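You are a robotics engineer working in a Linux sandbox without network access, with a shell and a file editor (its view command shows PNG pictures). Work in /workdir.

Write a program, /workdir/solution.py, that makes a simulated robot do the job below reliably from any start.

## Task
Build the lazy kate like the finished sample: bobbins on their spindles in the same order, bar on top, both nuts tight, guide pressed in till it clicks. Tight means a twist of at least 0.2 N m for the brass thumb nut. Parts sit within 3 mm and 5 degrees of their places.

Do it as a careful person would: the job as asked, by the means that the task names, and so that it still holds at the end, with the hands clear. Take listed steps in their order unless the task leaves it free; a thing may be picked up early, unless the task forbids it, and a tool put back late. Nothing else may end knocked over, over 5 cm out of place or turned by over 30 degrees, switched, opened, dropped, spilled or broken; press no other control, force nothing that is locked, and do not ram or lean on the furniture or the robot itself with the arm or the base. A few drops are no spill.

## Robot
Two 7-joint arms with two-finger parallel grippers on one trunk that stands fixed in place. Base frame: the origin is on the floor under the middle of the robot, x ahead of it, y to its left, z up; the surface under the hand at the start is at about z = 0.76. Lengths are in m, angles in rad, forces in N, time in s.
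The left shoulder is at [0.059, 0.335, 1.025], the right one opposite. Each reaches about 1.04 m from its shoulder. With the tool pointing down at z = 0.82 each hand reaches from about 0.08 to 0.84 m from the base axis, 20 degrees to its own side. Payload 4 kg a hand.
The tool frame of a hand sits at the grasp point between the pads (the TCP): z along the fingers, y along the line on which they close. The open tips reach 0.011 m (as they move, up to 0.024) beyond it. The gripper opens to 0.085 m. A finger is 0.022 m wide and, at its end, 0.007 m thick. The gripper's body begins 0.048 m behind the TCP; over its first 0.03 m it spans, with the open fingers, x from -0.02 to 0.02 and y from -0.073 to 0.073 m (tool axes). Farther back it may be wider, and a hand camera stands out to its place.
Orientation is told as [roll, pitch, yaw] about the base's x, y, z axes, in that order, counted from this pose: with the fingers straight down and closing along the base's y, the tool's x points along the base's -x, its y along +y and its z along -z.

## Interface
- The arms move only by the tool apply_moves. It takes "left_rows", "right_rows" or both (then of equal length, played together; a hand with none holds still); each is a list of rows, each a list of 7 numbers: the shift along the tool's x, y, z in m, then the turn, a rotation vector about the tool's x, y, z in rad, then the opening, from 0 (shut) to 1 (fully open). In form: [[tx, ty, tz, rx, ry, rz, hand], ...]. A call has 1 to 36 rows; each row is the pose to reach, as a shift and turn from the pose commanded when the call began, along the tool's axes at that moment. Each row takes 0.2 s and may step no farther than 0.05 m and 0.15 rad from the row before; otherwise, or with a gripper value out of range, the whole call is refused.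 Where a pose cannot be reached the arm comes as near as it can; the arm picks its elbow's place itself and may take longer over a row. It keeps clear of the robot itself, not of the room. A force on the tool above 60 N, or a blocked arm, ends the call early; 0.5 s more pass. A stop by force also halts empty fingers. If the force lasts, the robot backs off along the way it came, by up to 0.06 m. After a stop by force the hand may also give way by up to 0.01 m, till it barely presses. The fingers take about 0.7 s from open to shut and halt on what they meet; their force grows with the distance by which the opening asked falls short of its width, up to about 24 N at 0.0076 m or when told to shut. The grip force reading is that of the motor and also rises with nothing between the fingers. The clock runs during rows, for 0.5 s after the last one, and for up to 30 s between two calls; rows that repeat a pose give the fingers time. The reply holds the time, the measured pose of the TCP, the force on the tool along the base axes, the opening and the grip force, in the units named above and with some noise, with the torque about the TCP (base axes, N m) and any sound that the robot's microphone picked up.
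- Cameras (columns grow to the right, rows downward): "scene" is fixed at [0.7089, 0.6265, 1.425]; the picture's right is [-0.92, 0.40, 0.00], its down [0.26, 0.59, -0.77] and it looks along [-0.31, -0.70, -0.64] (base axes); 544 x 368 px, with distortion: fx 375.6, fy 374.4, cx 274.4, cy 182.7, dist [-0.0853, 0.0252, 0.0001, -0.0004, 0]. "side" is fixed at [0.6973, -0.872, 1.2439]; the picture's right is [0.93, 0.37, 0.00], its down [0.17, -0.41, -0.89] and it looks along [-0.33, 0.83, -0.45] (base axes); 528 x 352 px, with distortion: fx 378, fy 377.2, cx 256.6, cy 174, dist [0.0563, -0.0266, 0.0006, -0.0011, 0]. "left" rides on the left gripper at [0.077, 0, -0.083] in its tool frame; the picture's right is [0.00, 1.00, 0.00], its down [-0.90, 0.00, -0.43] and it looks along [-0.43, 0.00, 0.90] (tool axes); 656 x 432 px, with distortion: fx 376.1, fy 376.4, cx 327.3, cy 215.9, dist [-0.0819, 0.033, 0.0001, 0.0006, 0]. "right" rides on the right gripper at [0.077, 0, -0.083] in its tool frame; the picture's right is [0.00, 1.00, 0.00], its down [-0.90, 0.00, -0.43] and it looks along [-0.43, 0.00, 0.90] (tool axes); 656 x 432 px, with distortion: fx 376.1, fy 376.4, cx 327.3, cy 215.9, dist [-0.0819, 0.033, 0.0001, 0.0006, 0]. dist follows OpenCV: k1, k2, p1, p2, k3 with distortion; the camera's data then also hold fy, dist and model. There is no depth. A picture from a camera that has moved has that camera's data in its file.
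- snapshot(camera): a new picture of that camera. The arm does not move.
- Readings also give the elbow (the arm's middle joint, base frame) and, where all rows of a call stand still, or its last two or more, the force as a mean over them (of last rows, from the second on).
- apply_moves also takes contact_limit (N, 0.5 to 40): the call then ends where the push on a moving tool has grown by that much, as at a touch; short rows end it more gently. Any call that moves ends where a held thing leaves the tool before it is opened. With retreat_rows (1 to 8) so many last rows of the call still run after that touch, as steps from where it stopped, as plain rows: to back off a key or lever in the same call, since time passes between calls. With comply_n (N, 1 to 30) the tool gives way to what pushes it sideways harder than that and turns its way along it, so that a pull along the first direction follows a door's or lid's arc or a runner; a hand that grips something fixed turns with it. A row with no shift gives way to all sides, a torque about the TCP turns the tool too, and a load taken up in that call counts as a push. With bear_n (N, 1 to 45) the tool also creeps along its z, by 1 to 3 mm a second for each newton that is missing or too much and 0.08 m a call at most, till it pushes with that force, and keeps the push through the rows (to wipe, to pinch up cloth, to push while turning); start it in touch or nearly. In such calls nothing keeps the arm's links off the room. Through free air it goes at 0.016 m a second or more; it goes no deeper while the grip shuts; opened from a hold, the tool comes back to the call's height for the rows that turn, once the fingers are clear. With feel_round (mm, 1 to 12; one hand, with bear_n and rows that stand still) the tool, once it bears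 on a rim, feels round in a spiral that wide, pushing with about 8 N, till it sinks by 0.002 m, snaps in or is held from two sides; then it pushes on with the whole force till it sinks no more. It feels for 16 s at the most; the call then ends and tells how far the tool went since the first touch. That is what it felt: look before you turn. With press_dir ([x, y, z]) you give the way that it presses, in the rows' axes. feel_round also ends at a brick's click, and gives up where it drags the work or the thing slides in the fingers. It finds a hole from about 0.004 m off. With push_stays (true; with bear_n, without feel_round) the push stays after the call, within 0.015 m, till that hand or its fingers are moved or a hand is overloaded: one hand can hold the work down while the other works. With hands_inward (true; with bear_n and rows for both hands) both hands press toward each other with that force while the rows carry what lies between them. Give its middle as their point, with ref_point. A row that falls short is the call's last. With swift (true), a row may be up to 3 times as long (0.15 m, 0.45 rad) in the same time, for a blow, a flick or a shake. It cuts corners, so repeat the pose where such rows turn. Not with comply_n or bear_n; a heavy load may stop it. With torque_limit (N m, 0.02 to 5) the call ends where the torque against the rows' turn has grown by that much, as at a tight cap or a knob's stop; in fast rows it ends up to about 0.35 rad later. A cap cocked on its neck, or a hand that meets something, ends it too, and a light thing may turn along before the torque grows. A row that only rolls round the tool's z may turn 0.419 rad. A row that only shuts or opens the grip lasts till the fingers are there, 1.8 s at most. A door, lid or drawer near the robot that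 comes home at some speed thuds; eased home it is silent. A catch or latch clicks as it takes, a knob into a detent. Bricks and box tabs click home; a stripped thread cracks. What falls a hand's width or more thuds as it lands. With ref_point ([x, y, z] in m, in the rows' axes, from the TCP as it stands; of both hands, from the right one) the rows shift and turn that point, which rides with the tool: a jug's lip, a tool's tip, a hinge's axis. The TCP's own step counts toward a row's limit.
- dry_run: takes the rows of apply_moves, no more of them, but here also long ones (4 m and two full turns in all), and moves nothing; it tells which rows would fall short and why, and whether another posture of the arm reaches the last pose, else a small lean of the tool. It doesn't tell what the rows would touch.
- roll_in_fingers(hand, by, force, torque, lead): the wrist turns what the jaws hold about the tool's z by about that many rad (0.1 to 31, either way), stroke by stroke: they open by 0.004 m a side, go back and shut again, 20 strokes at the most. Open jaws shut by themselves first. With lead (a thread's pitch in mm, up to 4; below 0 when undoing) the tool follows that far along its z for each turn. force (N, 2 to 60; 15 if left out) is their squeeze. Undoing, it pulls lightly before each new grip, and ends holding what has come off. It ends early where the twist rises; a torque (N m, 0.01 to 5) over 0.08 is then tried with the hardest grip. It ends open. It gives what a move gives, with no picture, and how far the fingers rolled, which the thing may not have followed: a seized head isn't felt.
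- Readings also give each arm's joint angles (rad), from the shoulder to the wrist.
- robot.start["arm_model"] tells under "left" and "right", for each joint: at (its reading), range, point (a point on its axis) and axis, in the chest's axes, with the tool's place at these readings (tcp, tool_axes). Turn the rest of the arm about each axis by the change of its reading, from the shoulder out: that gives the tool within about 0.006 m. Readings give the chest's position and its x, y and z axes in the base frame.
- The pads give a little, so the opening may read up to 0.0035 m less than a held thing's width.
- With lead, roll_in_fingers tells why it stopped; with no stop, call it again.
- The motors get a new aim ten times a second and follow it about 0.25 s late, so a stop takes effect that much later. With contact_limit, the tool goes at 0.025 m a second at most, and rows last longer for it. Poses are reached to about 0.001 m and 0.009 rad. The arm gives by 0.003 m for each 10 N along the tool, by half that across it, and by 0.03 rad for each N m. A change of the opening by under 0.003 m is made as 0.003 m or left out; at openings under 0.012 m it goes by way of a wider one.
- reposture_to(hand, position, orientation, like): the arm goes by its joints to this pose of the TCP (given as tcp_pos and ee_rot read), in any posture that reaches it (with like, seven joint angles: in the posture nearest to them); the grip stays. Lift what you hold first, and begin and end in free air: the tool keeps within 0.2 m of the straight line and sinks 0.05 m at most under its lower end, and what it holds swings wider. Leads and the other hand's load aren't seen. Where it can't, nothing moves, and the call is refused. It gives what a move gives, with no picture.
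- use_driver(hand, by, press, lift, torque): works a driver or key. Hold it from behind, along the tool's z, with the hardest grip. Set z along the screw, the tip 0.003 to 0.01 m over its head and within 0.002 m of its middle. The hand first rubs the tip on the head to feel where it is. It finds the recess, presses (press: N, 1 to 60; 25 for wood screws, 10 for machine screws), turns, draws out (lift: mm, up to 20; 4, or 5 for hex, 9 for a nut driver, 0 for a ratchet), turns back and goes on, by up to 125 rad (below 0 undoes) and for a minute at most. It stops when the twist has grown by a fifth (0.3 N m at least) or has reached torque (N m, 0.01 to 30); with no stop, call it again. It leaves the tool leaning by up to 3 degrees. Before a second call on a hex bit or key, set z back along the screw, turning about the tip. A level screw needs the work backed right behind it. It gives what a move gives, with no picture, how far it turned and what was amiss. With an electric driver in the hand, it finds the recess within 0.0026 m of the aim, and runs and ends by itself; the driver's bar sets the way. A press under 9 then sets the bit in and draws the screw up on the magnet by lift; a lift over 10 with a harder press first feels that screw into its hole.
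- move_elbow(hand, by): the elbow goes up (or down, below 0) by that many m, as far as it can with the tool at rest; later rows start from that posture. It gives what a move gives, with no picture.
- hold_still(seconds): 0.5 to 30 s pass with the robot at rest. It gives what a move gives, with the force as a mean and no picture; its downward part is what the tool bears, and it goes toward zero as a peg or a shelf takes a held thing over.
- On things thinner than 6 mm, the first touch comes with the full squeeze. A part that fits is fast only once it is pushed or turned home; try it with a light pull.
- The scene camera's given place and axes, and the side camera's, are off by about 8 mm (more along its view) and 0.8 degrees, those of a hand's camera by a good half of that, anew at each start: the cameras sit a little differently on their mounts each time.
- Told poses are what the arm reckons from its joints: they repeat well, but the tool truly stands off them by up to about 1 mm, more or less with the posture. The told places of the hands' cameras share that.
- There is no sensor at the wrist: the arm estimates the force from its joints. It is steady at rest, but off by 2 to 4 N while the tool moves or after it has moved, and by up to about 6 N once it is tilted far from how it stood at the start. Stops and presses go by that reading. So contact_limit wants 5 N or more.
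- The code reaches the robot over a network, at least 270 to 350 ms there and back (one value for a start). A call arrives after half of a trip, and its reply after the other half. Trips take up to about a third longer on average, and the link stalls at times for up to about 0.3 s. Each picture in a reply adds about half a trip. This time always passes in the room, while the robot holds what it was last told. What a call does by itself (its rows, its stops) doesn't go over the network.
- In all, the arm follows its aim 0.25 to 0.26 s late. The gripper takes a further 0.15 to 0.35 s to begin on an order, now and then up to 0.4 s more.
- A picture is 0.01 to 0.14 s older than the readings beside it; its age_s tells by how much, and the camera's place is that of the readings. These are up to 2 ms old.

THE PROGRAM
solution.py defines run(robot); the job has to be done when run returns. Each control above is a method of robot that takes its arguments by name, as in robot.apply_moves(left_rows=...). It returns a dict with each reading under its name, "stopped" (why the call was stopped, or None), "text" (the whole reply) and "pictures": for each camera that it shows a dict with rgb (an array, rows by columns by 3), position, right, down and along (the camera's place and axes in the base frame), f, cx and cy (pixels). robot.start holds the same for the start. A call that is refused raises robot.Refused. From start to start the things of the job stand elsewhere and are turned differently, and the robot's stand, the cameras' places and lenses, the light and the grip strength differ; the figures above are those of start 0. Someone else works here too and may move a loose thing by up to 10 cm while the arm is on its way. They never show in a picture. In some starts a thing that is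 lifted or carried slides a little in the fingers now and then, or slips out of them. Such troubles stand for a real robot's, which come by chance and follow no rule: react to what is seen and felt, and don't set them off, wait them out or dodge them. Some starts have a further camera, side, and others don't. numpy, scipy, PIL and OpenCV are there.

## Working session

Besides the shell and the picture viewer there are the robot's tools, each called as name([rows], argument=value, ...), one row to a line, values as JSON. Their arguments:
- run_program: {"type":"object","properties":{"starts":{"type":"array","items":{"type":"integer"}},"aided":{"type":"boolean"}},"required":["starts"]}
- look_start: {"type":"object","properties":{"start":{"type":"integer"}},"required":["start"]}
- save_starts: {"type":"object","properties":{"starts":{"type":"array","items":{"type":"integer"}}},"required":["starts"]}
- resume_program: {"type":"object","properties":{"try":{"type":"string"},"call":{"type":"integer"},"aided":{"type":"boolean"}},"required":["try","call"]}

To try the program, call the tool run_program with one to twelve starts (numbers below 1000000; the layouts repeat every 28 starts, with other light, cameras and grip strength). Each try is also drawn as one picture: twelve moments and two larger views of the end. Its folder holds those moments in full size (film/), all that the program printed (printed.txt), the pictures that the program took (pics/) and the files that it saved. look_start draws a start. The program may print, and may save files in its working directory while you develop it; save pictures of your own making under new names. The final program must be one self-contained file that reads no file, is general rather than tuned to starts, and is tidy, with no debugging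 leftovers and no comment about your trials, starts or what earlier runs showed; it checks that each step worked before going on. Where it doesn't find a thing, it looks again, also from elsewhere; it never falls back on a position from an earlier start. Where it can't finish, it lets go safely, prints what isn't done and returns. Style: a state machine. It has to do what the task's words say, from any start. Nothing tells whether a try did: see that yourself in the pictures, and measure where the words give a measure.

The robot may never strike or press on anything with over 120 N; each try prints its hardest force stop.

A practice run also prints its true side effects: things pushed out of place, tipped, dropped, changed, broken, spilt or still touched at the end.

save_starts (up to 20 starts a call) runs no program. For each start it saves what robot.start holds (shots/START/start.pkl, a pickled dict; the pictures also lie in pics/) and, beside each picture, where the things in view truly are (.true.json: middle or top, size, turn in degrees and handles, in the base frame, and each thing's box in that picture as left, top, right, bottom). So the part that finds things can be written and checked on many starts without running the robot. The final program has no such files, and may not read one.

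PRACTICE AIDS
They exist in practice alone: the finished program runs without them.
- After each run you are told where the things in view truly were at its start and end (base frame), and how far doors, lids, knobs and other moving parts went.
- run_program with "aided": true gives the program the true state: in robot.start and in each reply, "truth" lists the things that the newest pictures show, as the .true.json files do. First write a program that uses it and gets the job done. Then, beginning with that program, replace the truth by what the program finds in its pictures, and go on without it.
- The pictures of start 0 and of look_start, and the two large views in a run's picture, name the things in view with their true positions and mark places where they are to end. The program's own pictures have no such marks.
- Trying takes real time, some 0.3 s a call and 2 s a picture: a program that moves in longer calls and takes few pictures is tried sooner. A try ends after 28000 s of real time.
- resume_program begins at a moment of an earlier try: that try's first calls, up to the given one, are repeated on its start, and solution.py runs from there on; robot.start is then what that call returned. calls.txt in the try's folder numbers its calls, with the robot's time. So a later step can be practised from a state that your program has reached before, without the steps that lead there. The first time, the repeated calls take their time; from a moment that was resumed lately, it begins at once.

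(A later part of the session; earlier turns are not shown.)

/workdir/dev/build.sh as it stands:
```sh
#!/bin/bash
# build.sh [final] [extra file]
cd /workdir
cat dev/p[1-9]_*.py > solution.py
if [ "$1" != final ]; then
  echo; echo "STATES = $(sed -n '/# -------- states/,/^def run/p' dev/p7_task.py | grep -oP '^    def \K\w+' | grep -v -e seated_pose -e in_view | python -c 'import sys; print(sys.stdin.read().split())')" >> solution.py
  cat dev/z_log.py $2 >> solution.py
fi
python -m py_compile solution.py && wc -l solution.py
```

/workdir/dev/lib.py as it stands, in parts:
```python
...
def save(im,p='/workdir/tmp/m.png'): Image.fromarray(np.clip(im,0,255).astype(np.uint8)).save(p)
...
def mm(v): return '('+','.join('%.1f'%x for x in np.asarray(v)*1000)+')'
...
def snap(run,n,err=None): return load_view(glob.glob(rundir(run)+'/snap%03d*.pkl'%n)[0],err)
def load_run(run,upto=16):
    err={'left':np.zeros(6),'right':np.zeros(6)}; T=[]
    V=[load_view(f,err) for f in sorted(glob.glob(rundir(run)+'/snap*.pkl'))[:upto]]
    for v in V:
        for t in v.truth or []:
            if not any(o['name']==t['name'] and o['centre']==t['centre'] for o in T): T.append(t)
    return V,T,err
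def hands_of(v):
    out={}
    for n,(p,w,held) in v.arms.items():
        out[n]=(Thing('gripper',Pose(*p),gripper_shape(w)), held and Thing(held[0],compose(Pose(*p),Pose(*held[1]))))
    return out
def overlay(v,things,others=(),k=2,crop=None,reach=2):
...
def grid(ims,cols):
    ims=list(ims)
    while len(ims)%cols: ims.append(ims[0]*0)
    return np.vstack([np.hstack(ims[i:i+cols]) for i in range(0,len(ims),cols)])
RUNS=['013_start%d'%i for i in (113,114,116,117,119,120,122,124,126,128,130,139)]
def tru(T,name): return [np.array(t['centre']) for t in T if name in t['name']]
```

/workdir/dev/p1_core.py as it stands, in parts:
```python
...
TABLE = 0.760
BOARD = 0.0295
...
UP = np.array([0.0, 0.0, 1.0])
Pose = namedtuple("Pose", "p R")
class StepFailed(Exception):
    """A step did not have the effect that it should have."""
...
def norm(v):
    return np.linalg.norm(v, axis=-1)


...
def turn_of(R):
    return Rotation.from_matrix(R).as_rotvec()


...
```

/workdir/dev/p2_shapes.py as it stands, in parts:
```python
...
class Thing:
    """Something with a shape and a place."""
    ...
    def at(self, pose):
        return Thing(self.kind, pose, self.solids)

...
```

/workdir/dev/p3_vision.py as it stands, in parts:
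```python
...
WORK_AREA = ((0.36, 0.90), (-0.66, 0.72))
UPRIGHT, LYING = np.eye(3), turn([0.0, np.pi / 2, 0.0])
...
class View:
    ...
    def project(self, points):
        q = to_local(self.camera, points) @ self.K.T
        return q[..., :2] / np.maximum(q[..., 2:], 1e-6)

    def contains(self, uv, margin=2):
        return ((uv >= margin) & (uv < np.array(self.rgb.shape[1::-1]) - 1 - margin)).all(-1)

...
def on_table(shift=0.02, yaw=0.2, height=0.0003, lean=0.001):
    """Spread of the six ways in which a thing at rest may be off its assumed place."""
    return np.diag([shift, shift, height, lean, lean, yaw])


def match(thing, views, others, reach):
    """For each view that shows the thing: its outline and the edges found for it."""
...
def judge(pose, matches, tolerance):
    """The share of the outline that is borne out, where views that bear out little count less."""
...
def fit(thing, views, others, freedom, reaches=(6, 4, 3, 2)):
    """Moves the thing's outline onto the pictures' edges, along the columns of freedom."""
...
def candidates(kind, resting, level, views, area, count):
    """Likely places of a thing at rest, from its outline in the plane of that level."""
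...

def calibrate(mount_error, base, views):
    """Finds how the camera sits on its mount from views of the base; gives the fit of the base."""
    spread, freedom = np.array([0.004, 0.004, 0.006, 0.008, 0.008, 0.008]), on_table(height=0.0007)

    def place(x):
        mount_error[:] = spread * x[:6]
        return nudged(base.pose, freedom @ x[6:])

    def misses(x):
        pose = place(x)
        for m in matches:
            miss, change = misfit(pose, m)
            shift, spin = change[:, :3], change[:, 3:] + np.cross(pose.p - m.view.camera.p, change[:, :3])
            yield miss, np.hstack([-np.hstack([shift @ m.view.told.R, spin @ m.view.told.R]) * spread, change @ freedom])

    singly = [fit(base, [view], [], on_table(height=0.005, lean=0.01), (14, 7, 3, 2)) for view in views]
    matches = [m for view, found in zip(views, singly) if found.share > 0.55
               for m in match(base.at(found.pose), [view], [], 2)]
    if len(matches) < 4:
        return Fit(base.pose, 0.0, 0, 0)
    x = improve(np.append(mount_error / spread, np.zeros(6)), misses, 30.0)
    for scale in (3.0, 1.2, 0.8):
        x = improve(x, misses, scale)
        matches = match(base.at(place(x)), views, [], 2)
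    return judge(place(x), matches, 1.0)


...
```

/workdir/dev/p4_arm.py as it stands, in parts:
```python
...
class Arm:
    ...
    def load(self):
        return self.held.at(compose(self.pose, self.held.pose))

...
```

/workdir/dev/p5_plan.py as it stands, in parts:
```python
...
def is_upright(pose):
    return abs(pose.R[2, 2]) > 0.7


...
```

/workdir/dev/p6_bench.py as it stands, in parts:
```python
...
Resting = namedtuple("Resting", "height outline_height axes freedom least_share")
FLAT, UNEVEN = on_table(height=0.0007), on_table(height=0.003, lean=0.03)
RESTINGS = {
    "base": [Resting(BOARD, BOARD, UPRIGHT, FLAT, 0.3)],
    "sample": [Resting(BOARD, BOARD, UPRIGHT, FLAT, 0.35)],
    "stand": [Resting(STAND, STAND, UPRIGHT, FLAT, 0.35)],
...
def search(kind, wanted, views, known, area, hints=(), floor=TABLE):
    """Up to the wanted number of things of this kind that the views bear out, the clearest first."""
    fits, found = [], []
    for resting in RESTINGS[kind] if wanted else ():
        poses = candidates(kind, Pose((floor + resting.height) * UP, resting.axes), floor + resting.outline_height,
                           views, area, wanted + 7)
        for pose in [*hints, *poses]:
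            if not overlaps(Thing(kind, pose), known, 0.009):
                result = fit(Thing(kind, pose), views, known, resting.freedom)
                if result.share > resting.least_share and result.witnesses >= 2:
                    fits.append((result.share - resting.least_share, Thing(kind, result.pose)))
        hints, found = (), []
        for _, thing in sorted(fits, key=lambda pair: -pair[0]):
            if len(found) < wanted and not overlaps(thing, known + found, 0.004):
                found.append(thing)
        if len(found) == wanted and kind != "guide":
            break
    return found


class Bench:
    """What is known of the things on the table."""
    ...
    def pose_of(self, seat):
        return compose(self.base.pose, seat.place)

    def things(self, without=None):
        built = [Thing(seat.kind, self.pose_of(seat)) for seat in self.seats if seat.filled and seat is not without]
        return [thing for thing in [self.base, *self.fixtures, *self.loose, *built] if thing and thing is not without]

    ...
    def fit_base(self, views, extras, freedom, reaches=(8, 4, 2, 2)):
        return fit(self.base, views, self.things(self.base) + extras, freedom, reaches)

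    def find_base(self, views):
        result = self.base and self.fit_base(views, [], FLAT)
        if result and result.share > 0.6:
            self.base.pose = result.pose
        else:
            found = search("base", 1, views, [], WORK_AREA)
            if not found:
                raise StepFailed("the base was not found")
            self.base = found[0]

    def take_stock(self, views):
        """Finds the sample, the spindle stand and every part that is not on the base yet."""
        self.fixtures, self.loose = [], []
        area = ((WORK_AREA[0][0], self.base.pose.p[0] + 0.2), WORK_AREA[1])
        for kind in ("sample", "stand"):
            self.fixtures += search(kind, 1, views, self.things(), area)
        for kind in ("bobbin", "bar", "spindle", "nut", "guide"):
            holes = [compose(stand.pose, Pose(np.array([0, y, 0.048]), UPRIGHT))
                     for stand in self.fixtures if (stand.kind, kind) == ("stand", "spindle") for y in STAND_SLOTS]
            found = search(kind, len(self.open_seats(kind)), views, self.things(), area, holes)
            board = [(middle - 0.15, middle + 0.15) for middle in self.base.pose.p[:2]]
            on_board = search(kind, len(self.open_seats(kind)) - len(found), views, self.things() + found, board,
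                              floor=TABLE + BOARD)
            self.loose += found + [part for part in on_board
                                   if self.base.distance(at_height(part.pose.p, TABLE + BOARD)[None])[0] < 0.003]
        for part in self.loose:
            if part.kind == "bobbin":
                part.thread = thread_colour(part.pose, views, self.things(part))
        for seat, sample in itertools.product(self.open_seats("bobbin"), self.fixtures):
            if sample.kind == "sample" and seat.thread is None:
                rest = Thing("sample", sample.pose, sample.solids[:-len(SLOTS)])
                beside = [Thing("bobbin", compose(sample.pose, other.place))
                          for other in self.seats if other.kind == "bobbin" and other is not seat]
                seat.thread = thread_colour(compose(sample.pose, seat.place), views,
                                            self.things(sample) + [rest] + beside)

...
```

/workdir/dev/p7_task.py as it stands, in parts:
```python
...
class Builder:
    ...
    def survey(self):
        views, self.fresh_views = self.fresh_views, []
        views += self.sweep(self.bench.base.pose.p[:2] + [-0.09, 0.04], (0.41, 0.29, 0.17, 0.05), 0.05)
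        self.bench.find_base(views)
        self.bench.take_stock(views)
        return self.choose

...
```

```bash
cd /workdir; python - <<'E'
p='/workdir/dev/p3_vision.py'; s=open(p).read()
s=s.replace('''def calibrate(''','''def fit_singly(base, views):
    """The base fitted in each view by itself, for cameras whose mounts are not known well."""
    return [fit(base, [view], [], on_table(height=0.005, lean=0.01), (14, 7, 3, 2)) for view in views]


def calibrate(''')
s=s.replace('''    singly = [fit(base, [view], [], on_table(height=0.005, lean=0.01), (14, 7, 3, 2)) for view in views]
    matches = [m for view, found in zip(views, singly) if''','''    matches = [m for view, found in zip(views, fit_singly(base, views)) if''')
open(p,'w').write(s)
p='/workdir/dev/p6_bench.py'; s=open(p).read()
a=s.index('    def find_base('); b=s.index('    def take_stock(')
s=s[:a]+'''    def find_base(self, views):
        poses = candidates("base", Pose((TABLE + BOARD) * UP, UPRIGHT), TABLE + BOARD, views, WORK_AREA, 5)
        shares = [max(result.share * min(1.0, result.points / 120) for result in fit_singly(Thing("base", pose), views))
                  for pose in poses]
        if max(shares, default=0.0) < 0.5:
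            raise StepFailed("the base was not found")
        self.base = Thing("base", poses[np.argmax(shares)])

    def follow_base(self, views):
        """Brings the base's place up to date; it may have been nudged or moved."""
        if self.fit_base(views, [], FLAT).share < 0.5:
            self.find_base(views)
        self.base.pose = self.fit_base(views, [], FLAT).pose

'''+s[b:]
s=s.replace('''    "base": [Resting(BOARD, BOARD, UPRIGHT, FLAT, 0.3)],
''','')
open(p,'w').write(s)
p='/workdir/dev/p7_task.py'; s=open(p).read()
s=s.replace('''        self.bench.find_base(views)
        self.bench.take_stock''','''        self.bench.follow_base(views)
        self.bench.take_stock''')
open(p,'w').write(s)
E
cat > tmp/g.py <<'E'
exec(open('/workdir/dev/lib.py').read())
for run in RUNS+['015_start28','015_start30']:
    V,T,err=load_run(run,2 if run[:3]=='015' else 16); V=V if len(V)==2 else [V[3],V[11]]
    b=tru(T,'kate base')[0]+[0.0215,0,0]
    poses = candidates("base", Pose((TABLE + BOARD) * UP, UPRIGHT), TABLE + BOARD, V, WORK_AREA, 5)
    print(run[-3:],[(mm((p.p-b)[:2]),round(float(turn_of(p.R)[2]),2),[(round(float(r.share),2),int(r.points)) for r in fit_singly(Thing('base',p),V)]) for p in poses[:3]])
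E=pickle.load(open('tmp/cal.pkl','rb'))
run='013_start130'; V,T,err=load_run(run); b=Bench()
for h in err: err[h][:]=E[run][0][h]
b.base=Thing('base',Pose(*E[run][1])); b.take_stock(V); g=b.loose[-1]; O=b.things(g); ims=[]
for t in (g,Thing('guide',Pose(tru(T,'guide')[0],UPRIGHT))):
    r=fit(t,V,O,UNEVEN); print(t.pose.p,is_upright(t.pose),r[1:],[(m.view.name[:3],round(float(judge(r.pose,[m],1.8).share),2),len(m.found)) for m in match(t.at(r.pose),V,O,2)])
    c=t.pose.p; S=sorted([v for v in V if v.contains(v.project(c),10)],key=lambda v:norm(v.project(c)-[328,216]))[:4]
    ims+=[overlay(v,[t.at(r.pose)],O,2.5,(c,(250,200))) for v in S]; ims+=[ims[0]*0]*(4-len(S))
save(grid(ims,4))
E
python tmp/g.py; grep -v '^ ' runs/015_start28/log.txt | head -20
```

```text
113 [('(3.5,2.5)', 0.01, [(0.92, 252), (0.96, 222)]), ('(-38.5,2.5)', -3.14, [(0.34, 253), (0.37, 190)]), ('(-66.5,-309.0)', -3.14, [(0.41, 80), (0.31, 144)])]
114 [('(-2.0,-3.5)', 0.01, [(0.98, 180), (0.99, 154)]), ('(-47.5,-3.5)', -3.14, [(0.31, 223), (0.22, 224)]), ('(-5.5,66.5)', 0.01, [(0.29, 177), (0.35, 154)])]
116 [('(1.0,-1.5)', 0.01, [(0.96, 187), (0.86, 246)]), ('(-41.0,-5.0)', -3.14, [(0.39, 166), (0.35, 246)]), ('(1.0,65.0)', 0.01, [(0.34, 225), (0.29, 250)])]
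117 [('(3.5,-0.0)', 0.01, [(0.83, 251), (0.95, 252)]), ('(-38.5,-0.0)', -3.14, [(0.34, 247), (0.22, 213)]), ('(0.0,-73.5)', -0.04, [(0.36, 216), (0.33, 256)])]
119 [('(0.0,2.0)', 0.01, [(0.88, 192), (0.9, 237)]), ('(-42.0,2.0)', -3.14, [(0.34, 177), (0.25, 222)]), ('(0.0,68.5)', 0.01, [(0.25, 233), (0.25, 237)])]
120 [('(3.5,-0.5)', 0.01, [(0.94, 147), (0.79, 232)]), ('(-38.5,-0.5)', -3.14, [(0.38, 133), (0.23, 222)]), ('(-38.5,-28.5)', -3.14, [(0.18, 104), (0.21, 188)])]
122 [('(0.0,-0.0)', 0.01, [(0.84, 249), (0.91, 245)]), ('(-42.0,-0.0)', -3.14, [(0.32, 244), (0.26, 214)]), ('(0.0,66.5)', -0.04, [(0.36, 253), (0.43, 207)])]
124 [('(-3.5,1.0)', 0.01, [(0.93, 226), (0.97, 234)]), ('(-45.5,1.0)', -3.14, [(0.3, 208), (0.24, 231)]), ('(-3.5,-65.5)', 0.01, [(0.33, 162), (0.29, 235)])]
126 [('(2.5,2.5)', 0.01, [(0.95, 234), (0.94, 215)]), ('(-36.0,2.5)', -3.14, [(0.23, 231), (0.34, 198)]), ('(23.5,-305.5)', 0.01, [(0.31, 94), (0.31, 131)])]
128 [('(-1.0,1.0)', 0.01, [(0.81, 229), (0.95, 235)]), ('(-43.0,1.0)', -3.14, [(0.26, 216), (0.27, 232)]), ('(-4.5,-69.0)', -0.04, [(0.42, 163), (0.32, 231)])]
130 [('(-2.5,-3.5)', 0.01, [(0.88, 243), (0.92, 236)]), ('(-41.0,-3.5)', -3.14, [(0.32, 249), (0.34, 235)]), ('(-2.5,-70.0)', -0.04, [(0.23, 207), (0.25, 253)])]
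139 [('(-3.5,12.5)', 0.01, [(0.83, 200), (0.22, 232)]), ('(-45.5,16.0)', -3.14, [(0.26, 182), (0.18, 233)]), ('(-3.5,75.5)', 0.01, [(0.28, 227), (0.11, 235)])]
t28 [('(2.0,-5.0)', 0.01, [(0.93, 238), (0.97, 126)]), ('(-43.5,-5.0)', -3.14, [(0.29, 234), (0.43, 129)]), ('(-1.5,61.5)', 0.06, [(0.16, 210), (0.29, 214)])]
t30 [('(5.0,-3.5)', 0.01, [(0.96, 196), (0.85, 203)]), ('(-40.5,-3.5)', -3.14, [(0.26, 158), (0.3, 225)]), ('(-19.5,-304.5)', 3.11, [(0.2, 149), (0.0, 23)])]
[0.3932 0.3106 0.8077] True (np.float64(0.819672131147541), 2, np.int64(61)) [('000', 0.5, 27), ('002', 0.86, 36)]
[0.623 0.197 0.788] True (np.float64(0.7640552995391705), 12, np.int64(550)) [('000', 0.51, 37), ('001', 0.84, 37), ('002', 0.83, 41), ('003', 0.9, 41), ('004', 0.87, 61), ('005', 0.98, 56), ('006', 0.96, 51), ('007', 0.77, 43), ('010', 0.23, 17), ('011', 0.85, 39), ('012', 0.2, 15), ('014', 0.43, 56), ('015', 0.66, 62)]
[0 0s] GET_READY right spindle
[4 16s] FIND_BASE right spindle
[9 29s] !! FAILED find_base StepFailed('the base was not found')
[9 29s] RECOVER right spindle
[9 29s] FIND_BASE right spindle
[19 53s] CALIBRATE right spindle
[27 69s]    calib 4 share 0.00 [0. 0. 0. 0. 0. 0.] err(4.5,-3.9,0.0) tilt 0/0.1
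[27 69s] !! FAILED calibrate StepFailed('the left camera could not be tied to the base')
[27 69s] RECOVER right spindle
[28 72s] FIND_BASE right spindle
[38 94s] CALIBRATE right spindle
[46 110s]    calib 4 share 0.00 [0. 0. 0. 0. 0. 0.] err(4.0,-7.3,0.0) tilt 0/0.1
[46 110s] !! FAILED calibrate StepFailed('the left camera could not be tied to the base')
[46 110s] RECOVER right spindle
[47 112s] FIND_BASE right spindle
[57 136s] !! FAILED find_base StepFailed('the base was not found')
[57 136s] RECOVER right spindle
[57 136s] FIND_BASE right spindle
[67 159s] CALIBRATE right spindle
[75 175s]    calib 4 share 0.00 [0. 0. 0. 0. 0. 0.] err(4.3,-3.1,0.0) tilt 0/0.1
```

View /workdir/tmp/m.png

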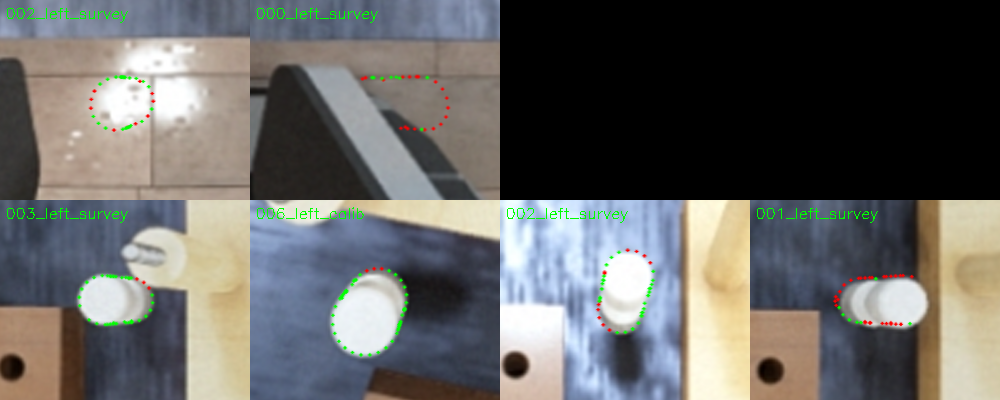

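```bash
cd /workdir; python - <<'E'
p='/workdir/dev/p6_bench.py'; s=open(p).read()
s=s.replace('''                    fits.append((result.share - resting.least_share, Thing(kind, result.pose)))''','''                    merit = (result.share - resting.least_share + 0.1) * min(result.witnesses, 4)
                    fits.append((merit, Thing(kind, result.pose)))''')
s=s.replace('area = ((WORK_AREA[0][0], self.base.pose.p[0] + 0.2), WORK_AREA[1])','area = (self.base.pose.p[0] + np.array([-0.27, 0.2]), WORK_AREA[1])')
open(p,'w').write(s)
E
dev/build.sh
```

```text
1481 solution.py
```

run_program(starts=[28,30], aided=true)

```text
start 28: the program ran to its end; ended at 681 s after 264 calls; force stops 0; side effects: none; picture: runs/016_start28/film.png
truly, at the start (base frame, m): wooden spindle middle [0.628, 0.303, 0.84], turned -73.0 degrees; red bobbin middle [0.496, 0.077, 0.809], turned 10.0 degrees; wooden spindle middle [0.642, 0.255, 0.84], turned -73.0 degrees; yellow bobbin middle [0.484, 0.208, 0.809], turned -56.0 degrees; wooden spindle middle [0.657, 0.207, 0.84], turned -73.0 degrees; blue bobbin middle [0.468, 0.305, 0.809], turned -171.0 degrees; top bar middle [0.484, -0.348, 0.767], turned -90.0 degrees; brass thumb nut middle [0.513, -0.178, 0.768], turned -10.0 degrees; brass thumb nut middle [0.462, -0.038, 0.768], turned -155.0 degrees; white thread guide middle [0.564, 0.222, 0.788], turned -47.0 degrees; spindle stand middle [0.65, 0.231, 0.776], turned -73.0 degrees; lazy kate base middle [0.613, -0.06, 0.842], turned -90.0 degrees; finished sample kate middle [0.633, -0.365, 0.854], turned -90.0 degrees
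truly, at the end (base frame, m): wooden spindle middle [0.635, -0.128, 0.843], turned -81.0 degrees; red bobbin middle [0.496, 0.077, 0.809], turned 10.0 degrees; wooden spindle middle [0.635, -0.06, 0.843], turned -80.0 degrees; yellow bobbin middle [0.484, 0.208, 0.809], turned -56.0 degrees; wooden spindle middle [0.635, 0.008, 0.843], turned -43.0 degrees; blue bobbin middle [0.468, 0.305, 0.809], turned -171.0 degrees; top bar middle [0.484, -0.348, 0.767], turned -90.0 degrees; brass thumb nut middle [0.513, -0.178, 0.768], turned -10.0 degrees; brass thumb nut middle [0.462, -0.038, 0.768], turned -155.0 degrees; white thread guide middle [0.564, 0.222, 0.788], turned -47.0 degrees; finished sample kate middle [0.633, -0.365, 0.854], turned -90.0 degrees; spindle stand middle [0.647, 0.24, 0.776], turned -74.0 degrees
truly, parts that move: ball winder chuck turns from 0 (shut) to 360 (open) degrees: 0 at the start, 0 to 0 on the way, 0 at the end; ball winder crank turns from 0 (shut) to 360 (open) degrees: 0 at the start, 0 to 0 on the way, 0 at the end
spindle: the left hand fell short
left spindle: the left hand fell short
left spindle: the left hand fell short
left spindle: the part is not where it was
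left spindle: the part does not sit in its place
left spindle: the part is not where it was
left spindle: the part is not where it was
Not done: left spindle, right bobbin, middle bobbin, left bobbin, top bar, right nut, left nut, thread guide
....................................................................................................................................................................................................................................................................................................................................................................................................................................................................................................................................................................................................................................................................................................................................................................................................................................................................................................................................................................................................................................................................................................................................................................................................................................................................................................................................................................................................................................................................................................................................................................................................................................................................................................................................................................................................................................................................................................................................................................................................................................................................................................................................................................................

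start 30: the program ran to its end; ended at 510 s after 224 calls; force stops 0; side effects: none; picture: runs/016_start30/film.png
truly, at the start (base frame, m): wooden spindle middle [0.698, 0.366, 0.84], turned -91.0 degrees; red bobbin middle [0.685, 0.492, 0.809], turned -81.0 degrees; wooden spindle middle [0.697, 0.316, 0.84], turned -91.0 degrees; yellow bobbin middle [0.607, 0.407, 0.809], turned -159.0 degrees; wooden spindle middle [0.695, 0.266, 0.84], turned -91.0 degrees; blue bobbin middle [0.615, 0.303, 0.809], turned 33.0 degrees; top bar middle [0.624, -0.298, 0.767], turned -74.0 degrees; brass thumb nut middle [0.624, 0.076, 0.768], turned -155.0 degrees; brass thumb nut middle [0.665, -0.078, 0.768], turned -176.0 degrees; white thread guide middle [0.617, 0.148, 0.788], turned -87.0 degrees; spindle stand middle [0.696, 0.291, 0.776], turned -91.0 degrees; lazy kate base middle [0.764, 0.04, 0.842], turned -90.0 degrees
truly, at the end (base frame, m): wooden spindle middle [0.785, -0.028, 0.843], turned -92.0 degrees; red bobbin middle [0.685, 0.492, 0.809], turned -81.0 degrees; wooden spindle middle [0.786, 0.309, 0.781], turned -93.0 degrees; yellow bobbin middle [0.607, 0.407, 0.809], turned -159.0 degrees; wooden spindle middle [0.785, 0.04, 0.843], turned -159.0 degrees; blue bobbin middle [0.615, 0.303, 0.809], turned 33.0 degrees; top bar middle [0.624, -0.298, 0.767], turned -74.0 degrees; brass thumb nut middle [0.624, 0.076, 0.768], turned -155.0 degrees; brass thumb nut middle [0.665, -0.078, 0.768], turned -176.0 degrees; white thread guide middle [0.617, 0.148, 0.788], turned -87.0 degrees; spindle stand middle [0.695, 0.292, 0.776], turned -91.0 degrees
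truly, parts that move: ball winder crank turns from 0 (shut) to 360 (open) degrees: 0 at the start, 0 to 0 on the way, 0 at the end; ball winder chuck turns from 0 (shut) to 360 (open) degrees: 0 at the start, 0 to 0 on the way, 0 at the end; ball winder guide arm turns from 0 (shut) to 75 (open) degrees: 0 at the start, 0 to 0 on the way, 0 at the end
left spindle: the right hand fell short
left spindle: the part cannot be seated as it is held
left spindle: the part cannot be seated as it is held
left spindle: the part is not where it was
Not done: left spindle, right bobbin, middle bobbin, left bobbin, top bar, right nut, left nut, thread guide
................................................................................................................................................................................................................................................................................................................................................................................................................................................................................................................................................................................................................................................................................................................................................................................................................................................................................................................................................................................................................................................................................................................................................................................................................................................................................................................................................................................................................................................................................................................................................................................................................................................................................................................................................................................................................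....................................................................................................................................................................................................................................................................................................................................................................
```

```bash
cd /workdir; grep -v -e 'fit base' -e RELEASE -e CHOOSE -e CARRY -e LINE_UP -e CHECK -e PICK runs/016_start28/log.txt | cut -c1-200 | head -150
```

```text
[0 0s] GET_READY right spindle
[4 16s] FIND_BASE right spindle
[9 29s] CALIBRATE right spindle
[17 45s]    calib 4 share 0.89 [-0.0041 -0.002   0.0106  0.0016  0.0029 -0.0027] err(1.6,1.6,0.0) tilt 0/0.1
[26 66s]    calib 4 share 0.91 [-0.0052  0.0008 -0.0085 -0.0063  0.0041  0.0023] err(0.9,0.4,0.0) tilt 0/0.1
[26 66s] SURVEY right spindle
[43 95s]     stock bas (1.2,0.6,0.0) | sam (0.7,0.3,0.0) | sta (-0.5,1.5,0.9) | bob (0.7,2.1,1.2) | bob (0.3,1.8,-0.2) | bob (0.4,2.1,2.1) | bar (-0.3,0.7,-0.3) | spi (1.8,1.4,1.1) | spi (0.7,0.5,0.5)
[43 95s]    plan right spindle left cost 0.2 from [0.6287 0.3035 0.8405] tilt 0.50 az -0.26 -> -1.20
[45 114s]    fit spindle [18] share 0.90 n59 moved (0.1,1.4,-0.1) err(0.9,1.9,0.4) tilt 0/0.6
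[52 127s]    width 0.01 40.3
[56 138s]    held spindle [19, 20] share 0.82 n39 moved (0.0,0.5,-0.4) rot [0.012, -0.011, 0.006] err(1.3,0.8,0.8) tilt 1/1.3
[57 141s] INSERT right spindle
[58 143s]    left 0.0 F [ 0.9 -0.5  1.3]
[62 147s]    fit spindle [21, 22] share 0.90 n31 moved (0.5,0.1,0.7) err(2.0,1.4,2.5) tilt 1/0.3
[62 147s]    plan middle spindle left cost 0.1 from [0.6432 0.2553 0.8404] tilt 0.50 az -0.26 -> -0.67
[65 157s]    fit spindle [23] share 0.92 n59 moved (0.8,3.7,-0.2) err(2.0,2.0,0.1) tilt 0/0.8
[69 166s]    width 0.0096 40.5
[73 176s]    held spindle [24, 25] share 0.91 n35 moved (-0.6,1.6,-1.7) rot [0.006, -0.021, 0.003] err(0.8,1.4,-1.1) tilt 1/1.1
[77 183s] INSERT middle spindle
[78 185s]    left -0.6 F [ 1.5 -1.5  0.4]
[82 189s]    fit spindle [26, 27] share 0.97 n34 moved (-0.5,-0.8,0.3) err(1.1,1.4,2.3) tilt 0/0.3
[82 189s]    plan left spindle right cost 0.5 from [0.6588 0.2084 0.8411] tilt 0.50 az 0.79 -> 1.28
[85 201s]    fit spindle [28] share 0.64 n61 moved (0.0,4.1,-0.0) err(1.8,1.5,1.0) tilt 0/1.1
[89 210s]    width 0.01 40.6
[91 220s]    call left {} p [0.4721, 0.0872, 1.1005] F [0.1, -3.1, -1.1] M [0.38, -0.28, 0.28] w 0.0852 None  SHORT
[91 220s] !! FAILED carry StepFailed('the left hand fell short')
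[91 220s] RECOVER left spindle
[96 238s] SURVEY left spindle
[113 270s]     stock bas (1.0,0.8,0.0) | sam (0.7,0.3,0.0) | sta (0.2,1.6,1.1) | bob (0.5,2.4,1.2) | bob (0.1,2.1,-0.4) | bob (1.0,2.3,0.7) | bar (-0.3,0.9,0.2) | spi (3.1,4.7,-0.1) | nut (0.3,0.9,0.4
[113 270s]    plan left spindle right cost 0.5 from [0.6581 0.2147 0.8399] tilt 0.50 az 0.79 -> 1.19
[116 290s]    fit spindle [37] share 0.90 n58 moved (-2.5,-3.2,-0.2) err(0.5,1.5,-0.3) tilt 3/3.3
[122 302s]    width 0.01 41.3
[124 310s]    call left {} p [0.4683, 0.1172, 1.1004] F [0.2, -3.2, -0.2] M [0.46, -0.2, 0.42] w 0.0852 None  SHORT
[124 310s] !! FAILED carry StepFailed('the left hand fell short')
[124 310s] RECOVER left spindle
[129 328s] SURVEY left spindle
[146 360s]     stock bas (0.8,0.6,0.0) | sam (0.6,0.3,0.0) | sta (-0.4,1.9,1.0) | bob (0.1,1.6,-0.1) | bob (0.3,2.7,2.5) | bob (0.7,2.4,2.1) | bar (-0.3,0.8,0.5) | spi (1.1,-0.7,0.7) | nut (0.7,0.2,1.
[146 360s]    plan left spindle right cost 0.4 from [0.6551 0.2103 0.8407] tilt 0.50 az 0.79 -> 1.29
[149 380s]    fit spindle [46] share 1.00 n61 moved (-0.5,-0.0,0.3) err(0.6,-0.7,1.0) tilt 3/2.0
[155 392s]    width 0.01 40.5
[157 401s]    call left {} p [0.4692, 0.0951, 1.0993] F [-1.7, -3.8, -1.7] M [0.56, -0.44, 0.39] w 0.0852 None  SHORT
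[157 401s] !! FAILED carry StepFailed('the left hand fell short')
[157 401s] RECOVER left spindle
[160 414s]    call right {'contact_limit': 7} p [0.6508, 0.2077, 0.9161] F [0.0, 0.4, 3.5] M [-0.12, 0.11, 0.14] w 0.01 stopped in row 12 (right hand): the force on the t  
[162 418s] SURVEY left spindle
[179 449s]     stock bas (1.3,0.6,0.0) | sam (0.2,0.3,0.0) | sta (0.4,2.1,0.4) | bob (0.5,2.1,1.5) | bob (0.3,1.9,0.3) | bob (1.2,1.9,1.3) | bar (-0.3,0.7,0.1) | spi (-14.3,-26.6,30.4) | nut (0.5,0.8,
[179 449s]    plan left spindle right cost 1.6 from [ 0.6207 -0.1546  0.8734] tilt 0.50 az -0.52 -> 1.33
[182 470s]    fit spindle [55] share 0.00 n0 moved (0.0,0.0,0.0) err(-14.3,-26.6,30.4) tilt 0/1.7
[182 470s] !! FAILED pick StepFailed('the part is not where it was')
[182 470s] RECOVER left spindle
[183 472s] SURVEY left spindle
[200 502s]     stock bas (0.8,1.0,0.0) | sam (0.7,0.3,0.0) | sta (-0.0,2.5,1.0) | bob (-0.1,2.4,0.9) | bob (0.4,2.8,1.8) | bob (0.7,2.7,2.1) | bar (-0.3,1.0,0.4) | spi (1.0,1.2,0.4) | nut (-0.0,0.7,0.
[200 502s]    plan left spindle right cost 0.6 from [0.656  0.2172 0.8404] tilt 0.62 az 0.79 -> 1.50
[203 524s]    fit spindle [64] share 0.99 n68 moved (-0.6,-0.6,0.1) err(0.4,0.6,0.4) tilt 0/0.6
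[208 534s]    width 0.01 40.9
[212 547s]    held spindle [65, 66] share 0.63 n41 moved (-0.6,-0.3,1.1) rot [0.007, 0.004, 0.005] err(-1.1,0.4,1.9) tilt 1/0.3
[213 550s] INSERT left spindle
[214 553s]    left 1.4 F [ 0.5 -0.2  3. ]
[218 557s]    fit spindle [67, 68] share 0.28 n64 moved (-1.1,-0.8,2.5) err(-1.0,-0.4,2.0) tilt 0/0.5
[218 557s] !! FAILED check StepFailed('the part does not sit in its place')
[218 557s] RECOVER left spindle
[220 562s] SURVEY left spindle
[238 597s]     stock bas (0.7,0.6,0.0) | sam (0.5,0.4,0.0) | sta (-0.2,1.1,0.4) | bob (-0.4,2.0,0.6) | bob (0.3,1.6,0.7) | bob (-0.2,1.5,0.0) | bar (-0.2,0.9,0.2) | spi (-14.2,36.5,26.5) | nut (0.1,0.
[238 597s]    plan left spindle right cost 0.9 from [0.6208 0.0445 0.8695] tilt 0.50 az 0.52 -> 1.31
[241 618s]    fit spindle [77] share 0.00 n0 moved (0.0,0.0,0.0) err(-14.2,36.5,26.5) tilt 0/0.1
[241 618s] !! FAILED pick StepFailed('the part is not where it was')
[241 618s] RECOVER left spindle
[242 621s] SURVEY left spindle
[259 651s]     stock bas (0.9,0.6,0.0) | sta (0.5,1.5,0.4) | bob (0.3,1.8,0.2) | bob (-0.1,1.6,0.4) | bob (0.7,2.0,0.9) | bar (-0.1,0.7,0.1) | spi (-11.0,13.8,26.9) | nut (0.1,0.4,0.7) | nut (0.5,0.7,
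[259 651s]    plan left spindle right cost 0.4 from [0.624  0.0218 0.8699] tilt 0.50 az 1.31 -> 1.14
[262 673s]    fit spindle [86] share 0.00 n0 moved (0.0,0.0,0.0) err(-11.0,13.8,26.9) tilt 0/0.8
[262 673s] !! FAILED pick StepFailed('the part is not where it was')
[262 673s] RECOVER left spindle
[263 676s] FINISH left spindle
[264 681s] END ['left spindle', 'right bobbin', 'middle bobbin', 'left bobbin', 'top bar', 'right nut', 'left nut', 'thread guide']
```

```bash
cd /workdir; grep -v -e 'fit base' -e RELEASE -e CHOOSE -e CARRY -e LINE_UP -e CHECK -e PICK -e INSERT -e SURVEY -e RECOVER -e stock -e width runs/016_start30/log.txt | cut -c1-170 | head -50; cat > dev/showseat.py <<'E'
exec(open('/workdir/dev/lib.py').read())
# showseat.py run:n,n seat_index cols scale
ims=[]
for item in sys.argv[1].split(','):
    if ':' in item: run,item=item.split(':')
    v=snap(run,int(item)); H=hands_of(v); b=Bench(); b.base=v.things[0]; s=b.seats[int(sys.argv[2])]; t=Thing(s.kind,b.pose_of(s))
    ims.append(overlay(v,[t],[x for x in v.things if norm(x.pose.p-t.pose.p)>1e-4]+[h[0] for n,h in H.items() if n!=v.hand],float(sys.argv[4])))
save(grid(ims,int(sys.argv[3])))
E
python dev/showseat.py 016_start28:65,66,67,68 2 2 1
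```

```text
[0 0s] GET_READY right spindle
[4 20s] FIND_BASE right spindle
[9 33s] CALIBRATE right spindle
[17 48s]    calib 4 share 0.91 [-0.0004  0.0028  0.0055 -0.014  -0.001  -0.0004] err(0.8,0.4,0.0) tilt 0/0.1
[26 69s]    calib 4 share 0.90 [ 0.0005  0.0003 -0.0083 -0.0086 -0.0002 -0.0011] err(-0.0,-0.6,0.0) tilt 0/0.1
[43 99s]    plan right spindle left cost 0.6 from [0.699  0.3672 0.8394] tilt 0.50 az -0.52 -> -0.55
[45 116s]    fit spindle [18] share 0.98 n62 moved (-0.7,0.2,0.0) err(0.3,1.4,-0.5) tilt 0/0.2
[56 139s]    held spindle [19, 20] share 0.94 n34 moved (-0.0,-0.7,-2.9) rot [-0.007, -0.0, -0.004] err(0.7,-0.1,-2.9) tilt 0/0.6
[61 148s]    left -0.4 F [-0.3 -0.5 -0.1]
[65 152s]    fit spindle [21, 22] share 0.90 n52 moved (-0.3,-0.7,0.3) err(1.1,0.1,1.6) tilt 0/0.2
[65 152s]    plan middle spindle left cost 0.2 from [0.6966 0.2674 0.8401] tilt 0.50 az 0.52 -> -0.39
[68 162s]    fit spindle [23] share 0.98 n62 moved (0.0,-0.1,0.2) err(0.6,1.2,0.3) tilt 0/0.2
[76 179s]    held spindle [24, 25] share 0.88 n34 moved (-0.7,0.4,2.7) rot [-0.002, -0.004, -0.001] err(0.9,0.3,3.7) tilt 0/0.4
[79 186s]    left 1.3 F [ 0.1 -0.5  2.2]
[83 190s]    fit spindle [26, 27] share 0.86 n44 moved (-1.1,-1.2,1.0) err(0.4,-0.1,2.4) tilt 0/0.7
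[83 190s]    plan left spindle left cost 0.8 from [0.6979 0.3168 0.8396] tilt 0.50 az 0.00 -> 0.26
[86 200s]    fit spindle [28] share 1.00 n62 moved (-0.4,0.4,0.2) err(0.5,1.2,-0.2) tilt 0/0.1
[92 219s]    call right {} p [0.6081, 0.0946, 1.0988] F [-5.4, 0.3, -2.7] M [-0.19, -0.87, -0.03] w 0.0852 None  SHORT
[92 219s] !! FAILED carry StepFailed('the right hand fell short')
[115 272s]    plan left spindle left cost 0.5 from [0.6977 0.3172 0.8399] tilt 0.50 az 0.00 -> 0.35
[117 284s]    fit spindle [37] share 1.00 n62 moved (-0.3,0.1,0.1) err(1.3,1.3,0.0) tilt 0/0.0
[125 304s]    held spindle [38, 39] share 1.00 n40 moved (-3.1,-1.0,4.6) rot [0.0, -0.002, 0.0] err(-2.5,-0.8,5.4) tilt 1/0.6
[128 306s]    held spindle [40, 41] share 1.00 n41 moved (-1.1,-1.2,2.5) rot [-0.005, -0.021, -0.004] err(-3.6,-1.8,7.8) tilt 1/1.2
[133 314s]    call left {'contact_limit': 7} p [0.7872, 0.1084, 0.9127] F [-0.2, -0.5, 2.0] M [0.01, 0.12, 0.05] w 0.01 stopped in row 4 (left hand): the force on the too
[134 316s]    left 65.2 F [ 0.6 -0.9  1.2]
[136 316s]    held spindle [42, 43] share 0.85 n48 moved (-1.5,-0.7,3.5) rot [0.0, -0.018, -0.0] err(-5.2,-2.6,10.6) tilt 1/1.1
[138 321s]    call left {'contact_limit': 7} p [0.7873, 0.1092, 0.9127] F [0.8, 0.1, 2.5] M [-0.16, 0.29, 0.07] w 0.01 stopped in row 4 (left hand): the force on the too 
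[139 323s]    left 64.5 F [ 0.3 -0.3  1. ]
[141 323s]    held spindle [44, 45] share 0.94 n35 moved (-1.2,-0.9,2.6) rot [-0.002, -0.027, -0.002] err(-6.0,-3.8,13.3) tilt 1/1.5
[141 323s] !! FAILED line_up StepFailed('the part cannot be seated as it is held')
[143 332s]    call left {'contact_limit': 7} p [0.6971, 0.3178, 0.9152] F [0.6, -0.8, 0.6] M [-0.12, 0.09, -0.13] w 0.01 stopped in row 11 (left hand): the force on the t
[164 374s]    plan left spindle left cost 0.6 from [0.7007 0.3166 0.8399] tilt 0.50 az 0.00 -> 0.29
[166 386s]    fit spindle [54] share 1.00 n64 moved (-0.3,0.0,0.1) err(1.4,0.6,0.0) tilt 3/2.9
[177 411s]    held spindle [55, 56] share 0.98 n41 moved (-2.7,-1.0,3.8) rot [-0.003, -0.001, -0.002] err(-1.4,-0.5,4.4) tilt 0/0.4
[181 419s]    call left {'contact_limit': 7} p [0.7868, 0.1094, 0.9121] F [0.1, -0.4, 2.3] M [0.0, 0.43, -0.06] w 0.0096 stopped in row 5 (left hand): the force on the to
[182 421s]    left 65.6 F [ 0.8 -1.5  0.9]
[184 421s]    held spindle [57, 58] share 0.90 n41 moved (-1.9,-1.0,2.8) rot [-0.002, -0.025, -0.002] err(-3.1,-0.9,7.1) tilt 1/1.7
[189 430s]    call left {'contact_limit': 7} p [0.7877, 0.1088, 0.9129] F [0.9, -1.2, 1.8] M [0.01, 0.14, 0.22] w 0.0096 stopped in row 3 (left hand): the force on the to
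[190 432s]    left 65.4 F [ 0.1 -1.3  1.4]
[192 432s]    held spindle [59, 60] share 0.97 n40 moved (-0.9,-0.9,2.7) rot [-0.004, -0.027, -0.004] err(-4.3,-2.0,9.9) tilt 1/1.5
[194 437s]    call left {'contact_limit': 7} p [0.7872, 0.1091, 0.913] F [0.2, -1.9, 2.1] M [0.16, 0.21, 0.29] w 0.0096 stopped in row 3 (left hand): the force on the too
[195 439s]    left 64.6 F [-0.5 -2.3  1.9]
[197 439s]    held spindle [61, 62] share 0.92 n36 moved (-2.6,-1.0,3.9) rot [0.0, -0.032, -0.0] err(-5.9,-2.9,14.3) tilt 1/1.7
[197 439s] !! FAILED line_up StepFailed('the part cannot be seated as it is held')
[199 448s]    call left {'contact_limit': 7} p [0.7027, 0.3171, 0.9157] F [1.1, -0.5, 2.4] M [0.06, 0.25, 0.08] w 0.0096 stopped in row 11 (left hand): the force on the t
[220 489s]    plan left spindle left cost 1.0 from [0.7696 0.0524 0.8726] tilt 0.50 az -0.79 -> 0.38
[222 503s]    fit spindle [71] share 0.00 n0 moved (0.0,0.0,0.0) err(-15.4,12.4,29.6) tilt 0/0.6
[222 503s] !! FAILED pick StepFailed('the part is not where it was')
[223 506s] FINISH left spindle
[224 510s] END ['left spindle', 'right bobbin', 'middle bobbin', 'left bobbin', 'top bar', 'right nut', 'left nut', 'thread guide']
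```

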